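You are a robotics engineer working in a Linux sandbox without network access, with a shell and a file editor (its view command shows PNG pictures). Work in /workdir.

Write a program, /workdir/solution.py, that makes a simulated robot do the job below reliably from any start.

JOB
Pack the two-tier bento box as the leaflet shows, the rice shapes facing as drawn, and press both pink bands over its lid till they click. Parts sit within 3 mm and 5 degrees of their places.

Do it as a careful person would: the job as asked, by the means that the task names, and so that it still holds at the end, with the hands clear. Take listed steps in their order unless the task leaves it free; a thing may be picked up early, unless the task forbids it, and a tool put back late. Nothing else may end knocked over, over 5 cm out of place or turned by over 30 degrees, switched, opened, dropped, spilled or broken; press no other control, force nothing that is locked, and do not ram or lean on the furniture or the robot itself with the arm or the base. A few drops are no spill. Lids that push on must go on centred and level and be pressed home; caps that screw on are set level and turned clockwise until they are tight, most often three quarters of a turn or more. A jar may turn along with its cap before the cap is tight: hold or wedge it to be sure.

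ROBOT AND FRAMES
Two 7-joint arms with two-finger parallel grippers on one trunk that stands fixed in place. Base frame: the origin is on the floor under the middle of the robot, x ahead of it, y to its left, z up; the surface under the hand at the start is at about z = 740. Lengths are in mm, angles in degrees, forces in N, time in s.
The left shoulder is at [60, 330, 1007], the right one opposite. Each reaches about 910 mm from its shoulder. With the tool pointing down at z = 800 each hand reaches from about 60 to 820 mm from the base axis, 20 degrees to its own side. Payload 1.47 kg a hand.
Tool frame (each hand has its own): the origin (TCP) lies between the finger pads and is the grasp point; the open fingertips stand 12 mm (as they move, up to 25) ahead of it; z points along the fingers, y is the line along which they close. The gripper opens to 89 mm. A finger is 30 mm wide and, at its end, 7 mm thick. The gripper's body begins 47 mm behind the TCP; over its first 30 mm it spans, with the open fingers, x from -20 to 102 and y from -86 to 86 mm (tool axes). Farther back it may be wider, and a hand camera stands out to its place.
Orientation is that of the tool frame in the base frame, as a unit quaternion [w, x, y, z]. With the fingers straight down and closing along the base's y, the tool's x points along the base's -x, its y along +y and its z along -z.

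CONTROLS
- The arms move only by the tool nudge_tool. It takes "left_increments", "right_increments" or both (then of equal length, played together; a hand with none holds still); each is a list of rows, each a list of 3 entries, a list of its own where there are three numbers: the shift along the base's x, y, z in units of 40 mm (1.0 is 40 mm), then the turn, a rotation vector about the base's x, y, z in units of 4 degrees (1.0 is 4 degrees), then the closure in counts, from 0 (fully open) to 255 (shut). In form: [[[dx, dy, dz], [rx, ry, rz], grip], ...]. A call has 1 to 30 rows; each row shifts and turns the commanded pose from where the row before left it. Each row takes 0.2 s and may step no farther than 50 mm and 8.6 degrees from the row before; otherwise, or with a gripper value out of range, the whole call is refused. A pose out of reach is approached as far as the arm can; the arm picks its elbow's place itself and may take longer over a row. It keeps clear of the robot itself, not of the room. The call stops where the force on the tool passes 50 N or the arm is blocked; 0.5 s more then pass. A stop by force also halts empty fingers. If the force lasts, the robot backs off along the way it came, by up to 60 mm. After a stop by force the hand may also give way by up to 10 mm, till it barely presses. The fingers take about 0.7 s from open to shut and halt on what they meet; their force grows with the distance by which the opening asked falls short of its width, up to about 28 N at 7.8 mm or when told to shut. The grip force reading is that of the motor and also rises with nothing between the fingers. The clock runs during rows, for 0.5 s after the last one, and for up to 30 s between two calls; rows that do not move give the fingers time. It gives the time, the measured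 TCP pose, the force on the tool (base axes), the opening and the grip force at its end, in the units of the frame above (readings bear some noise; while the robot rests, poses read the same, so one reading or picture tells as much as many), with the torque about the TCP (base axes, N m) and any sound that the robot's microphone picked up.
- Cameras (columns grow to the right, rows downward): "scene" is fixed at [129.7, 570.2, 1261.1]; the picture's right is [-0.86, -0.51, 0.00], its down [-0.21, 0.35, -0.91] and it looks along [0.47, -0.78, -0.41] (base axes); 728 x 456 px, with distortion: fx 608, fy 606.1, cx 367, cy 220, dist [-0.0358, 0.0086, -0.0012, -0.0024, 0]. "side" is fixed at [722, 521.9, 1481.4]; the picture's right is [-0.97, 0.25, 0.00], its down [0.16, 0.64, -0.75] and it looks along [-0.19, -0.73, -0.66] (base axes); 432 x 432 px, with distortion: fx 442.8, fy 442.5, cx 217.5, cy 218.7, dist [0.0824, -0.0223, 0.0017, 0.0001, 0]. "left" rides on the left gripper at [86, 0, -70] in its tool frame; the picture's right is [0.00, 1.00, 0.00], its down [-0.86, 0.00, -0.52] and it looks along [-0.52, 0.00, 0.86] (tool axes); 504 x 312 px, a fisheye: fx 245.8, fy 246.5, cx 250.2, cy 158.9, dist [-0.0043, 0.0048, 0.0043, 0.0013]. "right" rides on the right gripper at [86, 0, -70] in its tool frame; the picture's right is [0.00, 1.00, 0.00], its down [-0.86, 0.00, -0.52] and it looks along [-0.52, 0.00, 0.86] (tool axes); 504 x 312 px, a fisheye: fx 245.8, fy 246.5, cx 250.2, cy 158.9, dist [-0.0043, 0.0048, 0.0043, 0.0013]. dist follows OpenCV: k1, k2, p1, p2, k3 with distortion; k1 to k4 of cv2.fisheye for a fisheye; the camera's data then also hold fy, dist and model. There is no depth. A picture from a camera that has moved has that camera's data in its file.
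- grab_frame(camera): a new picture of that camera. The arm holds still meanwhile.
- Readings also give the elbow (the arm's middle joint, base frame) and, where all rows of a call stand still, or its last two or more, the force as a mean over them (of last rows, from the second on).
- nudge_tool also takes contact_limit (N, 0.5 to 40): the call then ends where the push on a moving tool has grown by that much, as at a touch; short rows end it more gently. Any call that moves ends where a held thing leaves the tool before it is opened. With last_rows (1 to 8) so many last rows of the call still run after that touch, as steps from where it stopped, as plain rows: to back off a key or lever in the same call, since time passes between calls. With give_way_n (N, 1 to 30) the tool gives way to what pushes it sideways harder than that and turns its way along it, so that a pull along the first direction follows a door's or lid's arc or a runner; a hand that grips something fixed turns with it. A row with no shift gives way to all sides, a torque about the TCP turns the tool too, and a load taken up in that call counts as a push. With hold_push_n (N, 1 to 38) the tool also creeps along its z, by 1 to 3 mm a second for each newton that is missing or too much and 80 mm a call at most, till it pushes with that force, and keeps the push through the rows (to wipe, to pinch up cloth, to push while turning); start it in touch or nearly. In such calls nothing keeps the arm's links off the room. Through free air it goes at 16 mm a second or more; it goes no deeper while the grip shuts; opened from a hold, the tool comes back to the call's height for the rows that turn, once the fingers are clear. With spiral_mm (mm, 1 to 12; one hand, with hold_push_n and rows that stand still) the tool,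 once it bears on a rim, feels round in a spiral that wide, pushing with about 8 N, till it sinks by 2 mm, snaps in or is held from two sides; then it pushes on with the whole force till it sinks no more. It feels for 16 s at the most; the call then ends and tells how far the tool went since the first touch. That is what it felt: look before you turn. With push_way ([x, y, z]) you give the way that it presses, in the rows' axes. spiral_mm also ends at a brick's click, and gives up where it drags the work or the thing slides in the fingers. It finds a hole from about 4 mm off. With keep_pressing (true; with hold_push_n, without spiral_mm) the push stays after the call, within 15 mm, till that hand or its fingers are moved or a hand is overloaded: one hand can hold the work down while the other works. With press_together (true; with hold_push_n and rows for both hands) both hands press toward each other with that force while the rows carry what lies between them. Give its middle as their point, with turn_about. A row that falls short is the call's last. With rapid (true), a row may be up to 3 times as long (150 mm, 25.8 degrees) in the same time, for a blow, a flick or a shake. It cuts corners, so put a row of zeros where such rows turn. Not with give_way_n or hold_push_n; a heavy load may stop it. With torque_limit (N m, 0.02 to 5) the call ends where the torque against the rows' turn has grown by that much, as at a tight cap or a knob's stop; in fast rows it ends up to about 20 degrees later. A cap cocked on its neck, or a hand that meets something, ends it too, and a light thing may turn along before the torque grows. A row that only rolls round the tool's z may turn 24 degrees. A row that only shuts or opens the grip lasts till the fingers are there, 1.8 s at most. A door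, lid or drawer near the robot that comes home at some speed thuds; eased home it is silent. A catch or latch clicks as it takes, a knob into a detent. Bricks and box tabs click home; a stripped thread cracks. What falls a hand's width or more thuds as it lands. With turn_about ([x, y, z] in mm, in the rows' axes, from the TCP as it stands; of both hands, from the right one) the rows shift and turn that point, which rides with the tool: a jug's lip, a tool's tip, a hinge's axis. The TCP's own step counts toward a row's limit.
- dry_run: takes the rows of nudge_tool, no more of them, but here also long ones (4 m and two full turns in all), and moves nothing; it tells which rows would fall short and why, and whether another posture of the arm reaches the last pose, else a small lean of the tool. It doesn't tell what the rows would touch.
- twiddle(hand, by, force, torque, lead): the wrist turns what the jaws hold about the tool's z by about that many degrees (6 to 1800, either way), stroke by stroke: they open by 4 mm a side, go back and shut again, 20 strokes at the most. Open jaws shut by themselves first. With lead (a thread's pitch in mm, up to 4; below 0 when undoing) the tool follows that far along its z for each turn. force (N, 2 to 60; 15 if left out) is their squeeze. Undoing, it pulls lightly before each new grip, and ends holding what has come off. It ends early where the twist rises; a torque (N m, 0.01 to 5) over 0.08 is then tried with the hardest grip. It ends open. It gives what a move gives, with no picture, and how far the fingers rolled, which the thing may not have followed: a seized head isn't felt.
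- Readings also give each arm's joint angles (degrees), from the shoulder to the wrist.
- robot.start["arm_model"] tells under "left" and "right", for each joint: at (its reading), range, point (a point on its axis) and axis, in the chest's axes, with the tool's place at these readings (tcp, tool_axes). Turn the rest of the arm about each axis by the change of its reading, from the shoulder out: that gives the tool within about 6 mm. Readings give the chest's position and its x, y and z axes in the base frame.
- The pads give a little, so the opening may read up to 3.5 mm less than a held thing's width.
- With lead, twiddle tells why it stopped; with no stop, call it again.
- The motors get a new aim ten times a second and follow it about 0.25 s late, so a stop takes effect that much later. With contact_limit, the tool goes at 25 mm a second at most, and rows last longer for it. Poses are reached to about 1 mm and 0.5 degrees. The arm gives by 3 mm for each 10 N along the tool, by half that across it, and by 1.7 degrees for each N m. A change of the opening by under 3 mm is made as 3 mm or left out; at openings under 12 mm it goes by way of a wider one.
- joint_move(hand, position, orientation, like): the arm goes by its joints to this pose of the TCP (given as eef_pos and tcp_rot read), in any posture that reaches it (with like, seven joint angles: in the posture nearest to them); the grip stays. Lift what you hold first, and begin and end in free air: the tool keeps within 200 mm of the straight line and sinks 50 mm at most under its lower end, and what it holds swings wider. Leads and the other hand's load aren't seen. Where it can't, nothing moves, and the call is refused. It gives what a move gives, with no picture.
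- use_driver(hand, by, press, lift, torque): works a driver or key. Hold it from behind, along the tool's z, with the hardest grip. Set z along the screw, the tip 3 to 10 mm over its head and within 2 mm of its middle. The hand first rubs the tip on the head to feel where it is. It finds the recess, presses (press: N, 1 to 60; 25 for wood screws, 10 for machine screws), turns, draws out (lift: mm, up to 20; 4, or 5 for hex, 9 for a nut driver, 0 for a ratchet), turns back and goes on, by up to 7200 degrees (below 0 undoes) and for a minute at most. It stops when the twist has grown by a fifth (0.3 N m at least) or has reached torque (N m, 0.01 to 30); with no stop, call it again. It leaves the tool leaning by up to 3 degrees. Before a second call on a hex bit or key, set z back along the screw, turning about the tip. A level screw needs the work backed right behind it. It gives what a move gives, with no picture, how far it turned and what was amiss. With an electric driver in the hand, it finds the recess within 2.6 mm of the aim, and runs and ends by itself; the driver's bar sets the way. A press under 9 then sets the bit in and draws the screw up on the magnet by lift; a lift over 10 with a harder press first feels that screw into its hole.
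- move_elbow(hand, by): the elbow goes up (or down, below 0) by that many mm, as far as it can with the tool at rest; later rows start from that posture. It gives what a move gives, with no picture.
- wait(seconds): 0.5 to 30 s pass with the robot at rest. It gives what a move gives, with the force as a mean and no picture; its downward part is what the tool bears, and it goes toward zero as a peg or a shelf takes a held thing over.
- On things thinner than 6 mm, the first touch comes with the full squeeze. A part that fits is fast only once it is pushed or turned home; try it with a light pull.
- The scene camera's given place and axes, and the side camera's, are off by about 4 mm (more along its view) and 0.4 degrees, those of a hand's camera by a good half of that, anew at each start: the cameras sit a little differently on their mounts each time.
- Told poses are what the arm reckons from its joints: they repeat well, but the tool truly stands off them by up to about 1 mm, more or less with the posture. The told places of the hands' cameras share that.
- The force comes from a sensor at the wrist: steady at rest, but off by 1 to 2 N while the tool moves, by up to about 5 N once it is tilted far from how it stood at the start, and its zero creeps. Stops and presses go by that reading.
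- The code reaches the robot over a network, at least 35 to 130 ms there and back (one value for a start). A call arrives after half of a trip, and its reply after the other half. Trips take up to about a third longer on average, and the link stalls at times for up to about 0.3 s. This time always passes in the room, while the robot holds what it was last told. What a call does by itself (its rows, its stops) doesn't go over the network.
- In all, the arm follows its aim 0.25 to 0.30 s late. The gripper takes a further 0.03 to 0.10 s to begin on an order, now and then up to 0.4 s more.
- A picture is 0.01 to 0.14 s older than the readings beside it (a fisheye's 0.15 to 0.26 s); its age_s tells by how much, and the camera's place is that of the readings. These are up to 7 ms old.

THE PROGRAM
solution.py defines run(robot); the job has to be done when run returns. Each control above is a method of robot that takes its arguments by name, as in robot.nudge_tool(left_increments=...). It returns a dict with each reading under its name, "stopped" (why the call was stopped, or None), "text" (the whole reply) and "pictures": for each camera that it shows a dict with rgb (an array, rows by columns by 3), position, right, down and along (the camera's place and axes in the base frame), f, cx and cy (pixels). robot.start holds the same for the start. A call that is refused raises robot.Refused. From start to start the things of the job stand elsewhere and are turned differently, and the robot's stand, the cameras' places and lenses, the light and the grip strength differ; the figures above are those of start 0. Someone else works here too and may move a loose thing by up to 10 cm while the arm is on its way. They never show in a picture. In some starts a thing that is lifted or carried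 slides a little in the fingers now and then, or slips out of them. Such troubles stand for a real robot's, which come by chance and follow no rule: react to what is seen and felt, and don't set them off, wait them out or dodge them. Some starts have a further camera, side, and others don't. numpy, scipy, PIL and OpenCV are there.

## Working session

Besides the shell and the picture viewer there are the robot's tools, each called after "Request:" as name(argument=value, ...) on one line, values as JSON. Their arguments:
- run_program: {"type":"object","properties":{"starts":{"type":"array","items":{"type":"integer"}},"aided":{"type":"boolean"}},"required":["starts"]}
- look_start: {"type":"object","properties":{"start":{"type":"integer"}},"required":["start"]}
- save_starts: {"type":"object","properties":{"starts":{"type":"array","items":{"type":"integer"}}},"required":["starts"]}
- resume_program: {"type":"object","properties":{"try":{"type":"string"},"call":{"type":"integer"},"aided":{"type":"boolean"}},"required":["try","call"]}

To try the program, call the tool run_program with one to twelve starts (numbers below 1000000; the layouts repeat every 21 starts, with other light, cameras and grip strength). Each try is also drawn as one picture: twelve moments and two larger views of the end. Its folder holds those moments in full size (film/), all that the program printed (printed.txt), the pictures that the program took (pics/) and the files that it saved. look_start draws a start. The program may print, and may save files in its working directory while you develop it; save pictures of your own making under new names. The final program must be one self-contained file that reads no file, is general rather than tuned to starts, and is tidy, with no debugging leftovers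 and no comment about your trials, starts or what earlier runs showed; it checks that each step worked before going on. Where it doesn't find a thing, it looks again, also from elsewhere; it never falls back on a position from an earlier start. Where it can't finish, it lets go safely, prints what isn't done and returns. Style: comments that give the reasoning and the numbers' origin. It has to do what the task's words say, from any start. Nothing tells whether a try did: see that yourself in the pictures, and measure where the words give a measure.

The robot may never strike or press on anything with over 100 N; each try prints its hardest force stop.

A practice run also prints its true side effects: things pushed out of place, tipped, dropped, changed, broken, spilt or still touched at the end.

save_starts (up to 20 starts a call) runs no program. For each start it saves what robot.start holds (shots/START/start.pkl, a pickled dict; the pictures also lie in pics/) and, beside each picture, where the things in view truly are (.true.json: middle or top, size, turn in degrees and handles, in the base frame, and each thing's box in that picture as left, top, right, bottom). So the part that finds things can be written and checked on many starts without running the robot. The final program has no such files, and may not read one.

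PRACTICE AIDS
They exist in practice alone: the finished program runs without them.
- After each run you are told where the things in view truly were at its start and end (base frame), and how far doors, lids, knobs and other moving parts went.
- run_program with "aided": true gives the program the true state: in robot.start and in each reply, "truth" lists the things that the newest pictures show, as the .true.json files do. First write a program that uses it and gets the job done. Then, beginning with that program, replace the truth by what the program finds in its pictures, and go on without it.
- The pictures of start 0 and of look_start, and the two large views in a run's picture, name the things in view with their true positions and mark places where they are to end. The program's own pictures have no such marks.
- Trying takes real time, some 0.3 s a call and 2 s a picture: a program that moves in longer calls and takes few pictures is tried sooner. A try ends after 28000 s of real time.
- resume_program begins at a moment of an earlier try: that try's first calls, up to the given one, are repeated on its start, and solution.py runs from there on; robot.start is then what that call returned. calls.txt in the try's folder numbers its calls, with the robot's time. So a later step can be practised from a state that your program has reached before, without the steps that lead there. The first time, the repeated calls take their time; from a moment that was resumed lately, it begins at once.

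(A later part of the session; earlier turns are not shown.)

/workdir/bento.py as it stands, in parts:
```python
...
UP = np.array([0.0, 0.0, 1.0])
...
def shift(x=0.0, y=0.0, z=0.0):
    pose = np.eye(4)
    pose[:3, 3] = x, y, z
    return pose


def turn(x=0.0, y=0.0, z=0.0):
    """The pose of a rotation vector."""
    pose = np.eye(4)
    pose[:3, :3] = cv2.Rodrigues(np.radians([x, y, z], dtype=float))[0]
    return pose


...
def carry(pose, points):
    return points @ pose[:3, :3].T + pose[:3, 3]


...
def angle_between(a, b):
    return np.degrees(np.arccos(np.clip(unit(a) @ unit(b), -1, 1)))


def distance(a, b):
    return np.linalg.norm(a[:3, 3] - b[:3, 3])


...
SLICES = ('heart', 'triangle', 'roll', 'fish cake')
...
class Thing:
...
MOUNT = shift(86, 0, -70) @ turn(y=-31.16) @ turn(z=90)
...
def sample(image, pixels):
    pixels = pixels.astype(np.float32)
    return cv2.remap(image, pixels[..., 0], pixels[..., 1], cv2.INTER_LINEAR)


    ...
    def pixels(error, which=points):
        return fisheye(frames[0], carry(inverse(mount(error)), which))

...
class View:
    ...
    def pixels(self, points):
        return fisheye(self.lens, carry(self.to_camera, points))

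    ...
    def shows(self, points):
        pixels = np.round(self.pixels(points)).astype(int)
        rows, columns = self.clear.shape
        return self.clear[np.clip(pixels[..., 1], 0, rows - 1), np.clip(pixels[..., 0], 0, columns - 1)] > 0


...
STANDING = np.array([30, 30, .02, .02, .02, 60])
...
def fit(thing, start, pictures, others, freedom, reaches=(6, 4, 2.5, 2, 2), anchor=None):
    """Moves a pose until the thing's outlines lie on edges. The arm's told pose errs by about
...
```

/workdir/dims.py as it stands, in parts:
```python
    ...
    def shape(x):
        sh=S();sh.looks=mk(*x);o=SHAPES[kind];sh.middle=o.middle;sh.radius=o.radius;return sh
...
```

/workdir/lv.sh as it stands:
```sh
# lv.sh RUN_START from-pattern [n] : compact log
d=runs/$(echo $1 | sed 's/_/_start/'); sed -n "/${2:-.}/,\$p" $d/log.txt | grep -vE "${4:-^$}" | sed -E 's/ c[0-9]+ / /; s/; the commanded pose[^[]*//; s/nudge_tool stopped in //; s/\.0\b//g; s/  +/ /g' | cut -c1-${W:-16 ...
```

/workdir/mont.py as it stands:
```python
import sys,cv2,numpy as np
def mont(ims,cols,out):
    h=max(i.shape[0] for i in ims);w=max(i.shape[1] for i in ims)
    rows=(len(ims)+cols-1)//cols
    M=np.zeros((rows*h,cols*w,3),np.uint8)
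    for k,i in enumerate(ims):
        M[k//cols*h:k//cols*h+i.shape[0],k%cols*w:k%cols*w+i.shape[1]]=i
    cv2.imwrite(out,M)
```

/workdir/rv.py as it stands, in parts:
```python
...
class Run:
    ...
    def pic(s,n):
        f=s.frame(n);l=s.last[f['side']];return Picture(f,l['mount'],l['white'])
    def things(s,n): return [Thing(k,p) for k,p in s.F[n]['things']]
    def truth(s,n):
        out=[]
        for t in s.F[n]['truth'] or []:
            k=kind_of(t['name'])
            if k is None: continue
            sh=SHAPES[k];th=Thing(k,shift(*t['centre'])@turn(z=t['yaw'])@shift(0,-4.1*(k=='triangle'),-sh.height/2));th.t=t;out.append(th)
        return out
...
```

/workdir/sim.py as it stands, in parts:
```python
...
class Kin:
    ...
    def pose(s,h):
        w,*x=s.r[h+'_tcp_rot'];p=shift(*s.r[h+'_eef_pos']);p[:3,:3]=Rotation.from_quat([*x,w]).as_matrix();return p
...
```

View /workdir/v/a.png

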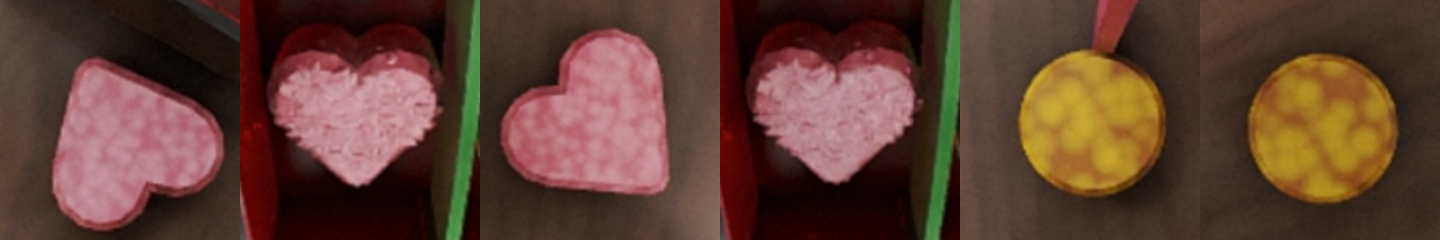

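```bash
cd /workdir && export OMP_NUM_THREADS=1 && cat > t8.py <<'E'
from rv import *
def logg(p,pts): return np.log(sample(cv2.GaussianBlur(p.rgb[...,1],(0,0),.6),p.pixels(pts))+8)
def rings(p,top):
    r,a=np.mgrid[3:11:.5,0:2*np.pi:.1];w=np.stack([np.cos(a),np.sin(a),0*a],-1);t=np.cross(UP,w);P=r[...,None]*w
    d=[(logg(p,carry(top,P+.6*v))-logg(p,carry(top,P-.6*v))).std() for v in(w,t)]
    return d[0]/d[1]
def ragged(p,top):
    out=[]
    for s in(-1,1):
        nrm=np.array([s*.773,-.635,0]);al=np.array([s*.635,.773,0]);tip=np.array([0,-15.7,0])+4.7*nrm
        i,l=np.mgrid[0:5:.5,2:26:.4];L=logg(p,carry(top,tip-i[...,None]*nrm+l[...,None]*al))
        out.append((L-ndimage.gaussian_filter1d(L,2.5,axis=1)).std(1).max())
    g=np.stack(np.mgrid[-10:10:.5,-8:10:.4,:1],-1)[:,:,0];L=logg(p,carry(top,g))
    return np.mean(out),np.mean(out)/(L-ndimage.gaussian_filter1d(L,2.5,axis=1)).std()
O={}
for d in sorted(sum((glob.glob(f'runs/{a}_*') for a in sys.argv[1:]),[])):
    R=Run(d[5:].replace('start',''))
    for n in list(R.F)[12:-1]:
        eye=(R.F[n]['tool']@MOUNT)[:3,3]
        for t in R.things(n+1):
            v=eye-carry(t.pose,t.shape.height*UP)
            if t.kind not in SLICES or np.linalg.norm(v)>160 or angle_between(v,UP)>4 or any(k in('tier','lid') and q[2,3]>t.pose[2,3]+5 and distance(q,t.pose)<120 for k,q in R.F[n]['things']): continue
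            tr=[u for u in R.truth(n) if u.kind==t.kind and distance(u.pose,t.pose)<8];up=not tr or tr[0].t['tilt']<90
            p=R.pic(n);pose=fit(t,t.pose,[p],[],STANDING,(6,4,2,2),p).pose;top=pose@shift(z=t.shape.height)
            O.setdefault((t.kind,up),[]).append(ragged(p,top) if t.kind=='heart' else (rings(p,top),))
for k,v in sorted(O.items()):
    v=np.array(v);print(k,len(v),*[np.percentile(c,(0,5,25,50,100)).round(3).tolist() if len(v)>8 else np.sort(c).round(3).tolist() for c in v.T])
E
python t8.py 036 037
```

```text
('fish cake', True) 12 [3.883, 3.889, 4.083, 4.138, 4.312]
('heart', False) 4 [0.03400000184774399, 0.03500000014901161, 0.041999999433755875, 0.04899999871850014] [1.5679999589920044, 1.9240000247955322, 2.2239999771118164, 2.937999963760376]
('heart', True) 36 [0.021, 0.042, 0.055, 0.067, 0.086] [1.542, 1.736, 1.954, 2.268, 3.599]
('roll', False) 4 [0.7590000033378601, 0.7870000004768372, 0.871999979019165, 0.8730000257492065]
('roll', True) 38 [4.18, 4.402, 4.82, 4.969, 5.333]
('triangle', True) 27 [2.148, 2.261, 2.552, 2.747, 3.517]
```

```bash
cd /workdir && export OMP_NUM_THREADS=1 && cat > t10.py <<'E'
from rv import *
g=np.stack(np.mgrid[-12:12:.4,-10:12:.4,:1],-1)[:,:,0];m=np.hypot(g[...,0],g[...,1]-1)<10
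def feats(p,top):
    c=np.log(sample(p.rgb,p.pixels(carry(top,g)))+8);L=c[...,1];A=c[...,0]-c[...,1]
    G=lambda x,s:cv2.GaussianBlur(x,(0,0),s/.4);bp=lambda x,a,b:(G(x,a)-G(x,b))[m]
    red=bp(c[...,0],.3,2);gr=bp(L,.3,2)
    return bp(L,.2,.6).std()/bp(L,1.2,3).std(), (red@gr)/(gr@gr), bp(A,1,3).std(), ((gr-gr.mean())**3).mean()/gr.std()**3
for d in sorted(sum((glob.glob(f'runs/{a}_*') for a in sys.argv[1:]),[])):
    R=Run(d[5:].replace('start',''));O={}
    for n in list(R.F)[12:-1]:
        eye=(R.F[n]['tool']@MOUNT)[:3,3]
        if any(k=='tier' and q[2,3]>770 for k,q in R.F[n]['things']): break
        for t in R.truth(n):
            v=eye-carry(t.pose,26*UP)
            if t.kind!='heart' or np.linalg.norm(v)>170 or angle_between(v,UP)>33 or t.t['tilt']%180>3 or t.pose[2,3]>752: continue
            p=R.pic(n);top=t.pose@shift(z=26)@turn(z=t.t['tilt'])
            if p.shows(carry(top,g)).all(): O.setdefault(t.t['tilt']>90,[]).append(feats(p,top))
    for k,v in sorted(O.items()): print(d[-2:],'DOWN' if k else 'up  ',len(v),*[' %.3f %.3f %.3f |'%tuple(np.percentile(c,(0,50,100))) for c in np.array(v).T])
E
python t10.py 036 037
```

```text
t0 up   10  0.429 0.613 0.854 |  0.369 0.428 0.508 |  0.016 0.022 0.031 |  -0.985 -0.561 -0.254 |
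12 up   9  0.385 0.615 0.776 |  0.381 0.420 0.496 |  0.015 0.025 0.035 |  -0.410 -0.339 -0.154 |
16 up   8  0.501 0.559 0.685 |  0.397 0.445 0.516 |  0.014 0.024 0.028 |  -0.772 -0.375 -0.143 |
16 DOWN 3  0.293 0.310 0.343 |  0.320 0.359 0.453 |  0.011 0.021 0.024 |  -0.534 -0.501 -0.038 |
t2 up   9  0.603 0.764 0.845 |  0.379 0.407 0.443 |  0.023 0.028 0.035 |  -1.076 -0.468 0.016 |
22 up   12  0.562 0.730 0.867 |  0.379 0.411 0.463 |  0.017 0.023 0.033 |  -1.013 -0.523 -0.026 |
22 DOWN 5  0.418 0.442 0.512 |  0.255 0.310 0.430 |  0.012 0.025 0.030 |  -0.492 -0.390 -0.082 |
24 up   12  0.574 0.815 0.972 |  0.367 0.430 0.540 |  0.012 0.024 0.033 |  -0.851 -0.460 -0.142 |
25 up   10  0.610 0.826 0.921 |  0.445 0.483 0.524 |  0.017 0.023 0.025 |  -0.802 -0.459 -0.093 |
26 up   13  0.571 0.776 1.015 |  0.329 0.441 0.517 |  0.014 0.019 0.030 |  -0.903 -0.387 -0.040 |
27 up   20  0.671 0.872 1.071 |  0.389 0.448 0.588 |  0.013 0.025 0.032 |  -1.062 -0.647 -0.303 |
28 up   8  0.546 0.633 0.749 |  0.392 0.409 0.439 |  0.019 0.029 0.032 |  -0.537 -0.374 -0.034 |
29 up   12  0.686 0.891 1.156 |  0.441 0.479 0.545 |  0.017 0.026 0.030 |  -0.648 -0.234 0.009 |
30 up   10  0.804 0.908 0.996 |  0.403 0.441 0.539 |  0.014 0.027 0.031 |  -0.973 -0.487 -0.119 |
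```

```bash
cd /workdir && grep -E "RESULT (cup|meat)|DRAG meat" runs/037_start26/log.txt | sed -E 's/ c[0-9]+ p[0-9]+ +RESULT//; s/y-?0.0 t0.0//' | cut -c1-110; W=140 sh lv.sh 037_27 "== triangle" 24 "==|stack|hover|load"; grep -E "^(9[0-8]|30[0-9]|55[0-3])s" runs/037_start26/log.txt | grep -vE "==|load" | sed -E 's/ c[0-9]+ / /; s/; the commanded pose[^[]*//' | cut -c1-150; grep -h "RESULT fish" runs/03[67]*/log.txt | awk '{printf "%s ", $0}' | grep -oP '\] \K[-0-9.]+,[-0-9.]+' | tr '\n' ' '; echo; for d in runs/03[67]*; do grep -m1 "RESULT pot" $d/log.txt| grep -oP '\] \K[-0-9.]+,[-0-9.]+' | tr '\n' ' '; done
```

```text
606s cup [1.4 0. ] -0.2,-1.4,0.0  m0.25 e0.35 w0.22 true [ 0.1 -1.3] y57.0 t0 z789.0
661s cup [1.4 0. ] -0.8,1.2,0.0  m0.39 e0.47 w0.37 true [-0.1  0.7] y7.0 t0 z789.0
705s meatball [2.8 0. ] 2.8,-0.5,0.0  mo0.24 true [ 2.1 -1.3] y-90.0 t0 z793.0
705s c534 p91  DRAG meatball
720s meatball [1.4 0. ] 1.0,-1.0,0.0  mo0.26 true [ 1.1 -1.1] y-90.0 t0 z793.0
1115s cup [1.7 0. ] 1.2,-1.2,-0.0  m0.34 e0.43 w0.40 true [ 0.  -0.4] y57.0 t0 z789.0
1121s cup [1.7 0. ] 0.3,1.7,0.0  m0.40 e0.45 w0.40 true [-0.1  1.7] y7.0 t0 z789.0
1123s meatball [1.3 0. ] 0.5,-1.3,0.0  mo0.25 true [ 0.1 -0.3] y-90.0 t0 z793.0
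290s p36 locate triangle 386.1,-344.2,740 y-102.4 t0 m0.58 | true [385, -340, 753] y18 t0 err [ 1.1 -4.2 0.2] dy-0.4
290s p36 take right 390.1,-345.1,773.8 y-102.4 t0 [54.6 41.6 39.4 48. ]
301s p37 grip 39.9 2.8 [-0.2 0. -0.2]
302s p37 .. row 1 (right hand): the held thing left the tool[([389.2, -344.3, 775.7], [-0.3, 0, -0.6])]
302s p37 SETBACK the right hand did not get there (stopped in row 1 (right ha m0.59 e0.68 w0.55
315s p38 release 341.1,-36.2,746.1 y-90.2 t0.1 [-0.3 -0.1 -0.5] 2.1
336s p41 RESULT triangle [2.4 0.8] -1.8,1.6,0 y-0.8 t0 m0.59 e0.71 w0.66 true [-1.4 1. ] y119 t0 z744
345s p43 locate triangle 342.6,-36.7,744 y29 t0 m0.44 | true [340, -33, 757] y29 t0 err [ 2.6 -3.7 0.2] dy-0
345s p43 ASIDE triangle
345s p43 ROOM triangle
345s p43 DRAG triangle
381s p43 .. row 5 (right hand): touch [([342.5, -36.4, 794.1], [-0.1, -0.1, 2.6])]
392s p45 locate triangle 340.2,-38.6,744 y149 t0 m0.23 | true [338, -35, 757] y29 t0 err [ 2.2 -3.6 0.2] dy-0
392s p45 take right 344.3,-38.7,777.8 y-91 t0 [54.6 41.6 39.4 48. ]
400s p46 .. row 3 (right hand): touch [([345.1, -37.2, 798.8], [-0.4, -0.6, 1])]
400s p46 SETBACK something is in the way at the triangle m0.46 e0.60 w0.41
411s p48 locate triangle 341.5,-37.5,744 y-90.8 t0 m0.36 | true [339, -34, 757] y29 t0 err [ 2.5 -3.5 0.2] dy0.2
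411s p48 ASIDE triangle
411s p48 take right 342.5,-41.9,783.1 y74.2 t15 [57.4 44.4 42.2 50.8]
443s p49 grip 42.3 1.3 [-0.3 -0.1 -0.1]
452s p49 release 339.9,-278.3,741 y14.9 t0.2 [ 0. -0.1 -0.6] 2.1
462s p51 locate triangle 340.1,-277.8,740 y136.1 t0 m0.56 | true [337, -281, 753] y136 t0 err [3.1 3.2 0.2] dy0.1
462s p51 take right 344.1,-278.8,773.8 y-103.9 t0 [54.6 41.6 39.4 48. ]
471s p52 .. row 1 (right hand): the held thing left the tool[([344.3, -278.8, 773.6], [-0.3, -0.1, -0.7])]
91s p14  locate box 674.7,-131.9,740.0 y89.9 t0.0 m0.63 | true [675.0, -132.0, 763.0] y-90.0 t0 err [-0.3  0.1 -0.5] dy-0.1
91s p14  ASIDE box
91s p14  take right 720.7,-132.0,794.6 y89.9 t0.0 [22  4  0 14]
98s p15    .. nudge_tool stopped in row 6 (right hand): touch  [([720.8, -132.1, 801.8], [-0.2, -0.2, 0.6])]
98s p15  SETBACK something is in the way at the box m0.71 e0.88 w0.80
303s p42   grip 39.6 2.4 [-0.4  0.  -0.4]
303s p42    .. nudge_tool stopped in row 1 (right hand): the held thing left the tool[([546.2, -318.8, 784.8], [-0.3, 0.0, -0.6])]
303s p42  SETBACK the right hand did not get there (stopped in row 1 (right ha m0.21 e0.34 w0.20
552s p71  locate cup 412.1,-427.9,740.0 y0.0 t0.0 m0.56 | true [412.0, -428.0, 750.0] y-124.0 t0 err [ 0.1  0.1 -0. ]
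552s p71  take right 412.8,-425.4,783.1 y75.0 t36.0 [14.  21.5 24.  14. ]
553s p71  SETBACK the right arm has no free way m0.56 e0.60 w0.51
0.2,2.1 -0.6,2.0 -0.2,2.9 -0.1,-0.1 -0.4,-0.1 -1.6,1.5 -0.4,1.1 -0.4,2.1 -0.5,2.0 -1.0,2.8 0.2,-0.9 0.3,-1.0 -0.9,1.9 -1.0,1.9 -0.2,2.4 -0.4,2.4 0.5,0.2 0.5,-0.1 -0.2,2.1 -0.3,2.0 0.3,3.1 0.6,0.3 0.9,0.3 -1.3,2.9 -0.7,0.6 -0.5,0.7 -0.6,2.5 -0.2,0.1 
0.2,-0.6 -0.5,0.4 -0.3,-0.7 -0.3,-1.5 -0.9,-1.4 -1.1,-0.4 -0.2,-2.2 -1.0,-1.9 0.5,0.2 -0.1,-0.2 
```

```bash
cd /workdir && ls && wc -l src/*.py
```

```text
balls.pkl
bento.py
build.sh
cal.py
cam.py
det.py
diag.py
dims.py
ds.py
dv.py
e1.py
e10.py
e11.py
e12.py
e13.py
e14.py
e15.py
e16.py
e17.py
e18.py
e2.py
e3.py
e4.py
e5.py
e6.py
e7.py
e8.py
e9.py
ed.py
fcal.pkl
fcal.py
fcal2.py
leaf.py
lf1.py
lf2.py
lg.sh
lv.sh
mk.sh
mm.py
mont.py
off.py
p1.py
p2.py
p3.py
p4.py
p5.py
p6.py
p7.py
p8.py
pics
rdiag.py
rim.py
rim2.py
runs
rv.py
shots
sim.py
sm.py
solution.py
solution_keep.py
src
src_031
src_036
start0
t.py
t1.py
t10.py
t2.py
t3.py
t4.py
t5.py
t6.py
t7.py
t8.py
t9.py
tr.py
v
worlds.pkl
x1.py
xlib.py
    93 src/a_base.py
   170 src/b_shapes.py
   347 src/c_camera.py
   314 src/d_world.py
   336 src/e_arm.py
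   202 src/f_grasps.py
   535 src/g_job.py
    86 src/z_dev.py
  2083 total
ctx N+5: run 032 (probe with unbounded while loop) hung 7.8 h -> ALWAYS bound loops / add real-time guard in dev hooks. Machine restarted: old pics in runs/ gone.
runs 033/034: joint_move never refuses empty-handed (but near q6~-13 may land 45deg from like); LOADED it refuses load tilt >~60deg per move or passing wrist singularity (q6=-13,|q5|=90). Dividers lean 18deg in rack. 
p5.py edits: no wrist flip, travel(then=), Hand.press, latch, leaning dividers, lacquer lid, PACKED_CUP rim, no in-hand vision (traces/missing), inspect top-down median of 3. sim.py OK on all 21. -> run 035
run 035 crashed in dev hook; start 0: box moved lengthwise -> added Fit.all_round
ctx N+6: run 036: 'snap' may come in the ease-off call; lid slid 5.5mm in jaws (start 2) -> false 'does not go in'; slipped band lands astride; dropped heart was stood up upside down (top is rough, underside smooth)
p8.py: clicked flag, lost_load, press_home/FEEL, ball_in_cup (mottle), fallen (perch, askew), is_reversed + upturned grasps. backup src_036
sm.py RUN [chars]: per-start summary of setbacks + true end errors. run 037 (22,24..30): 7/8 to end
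```

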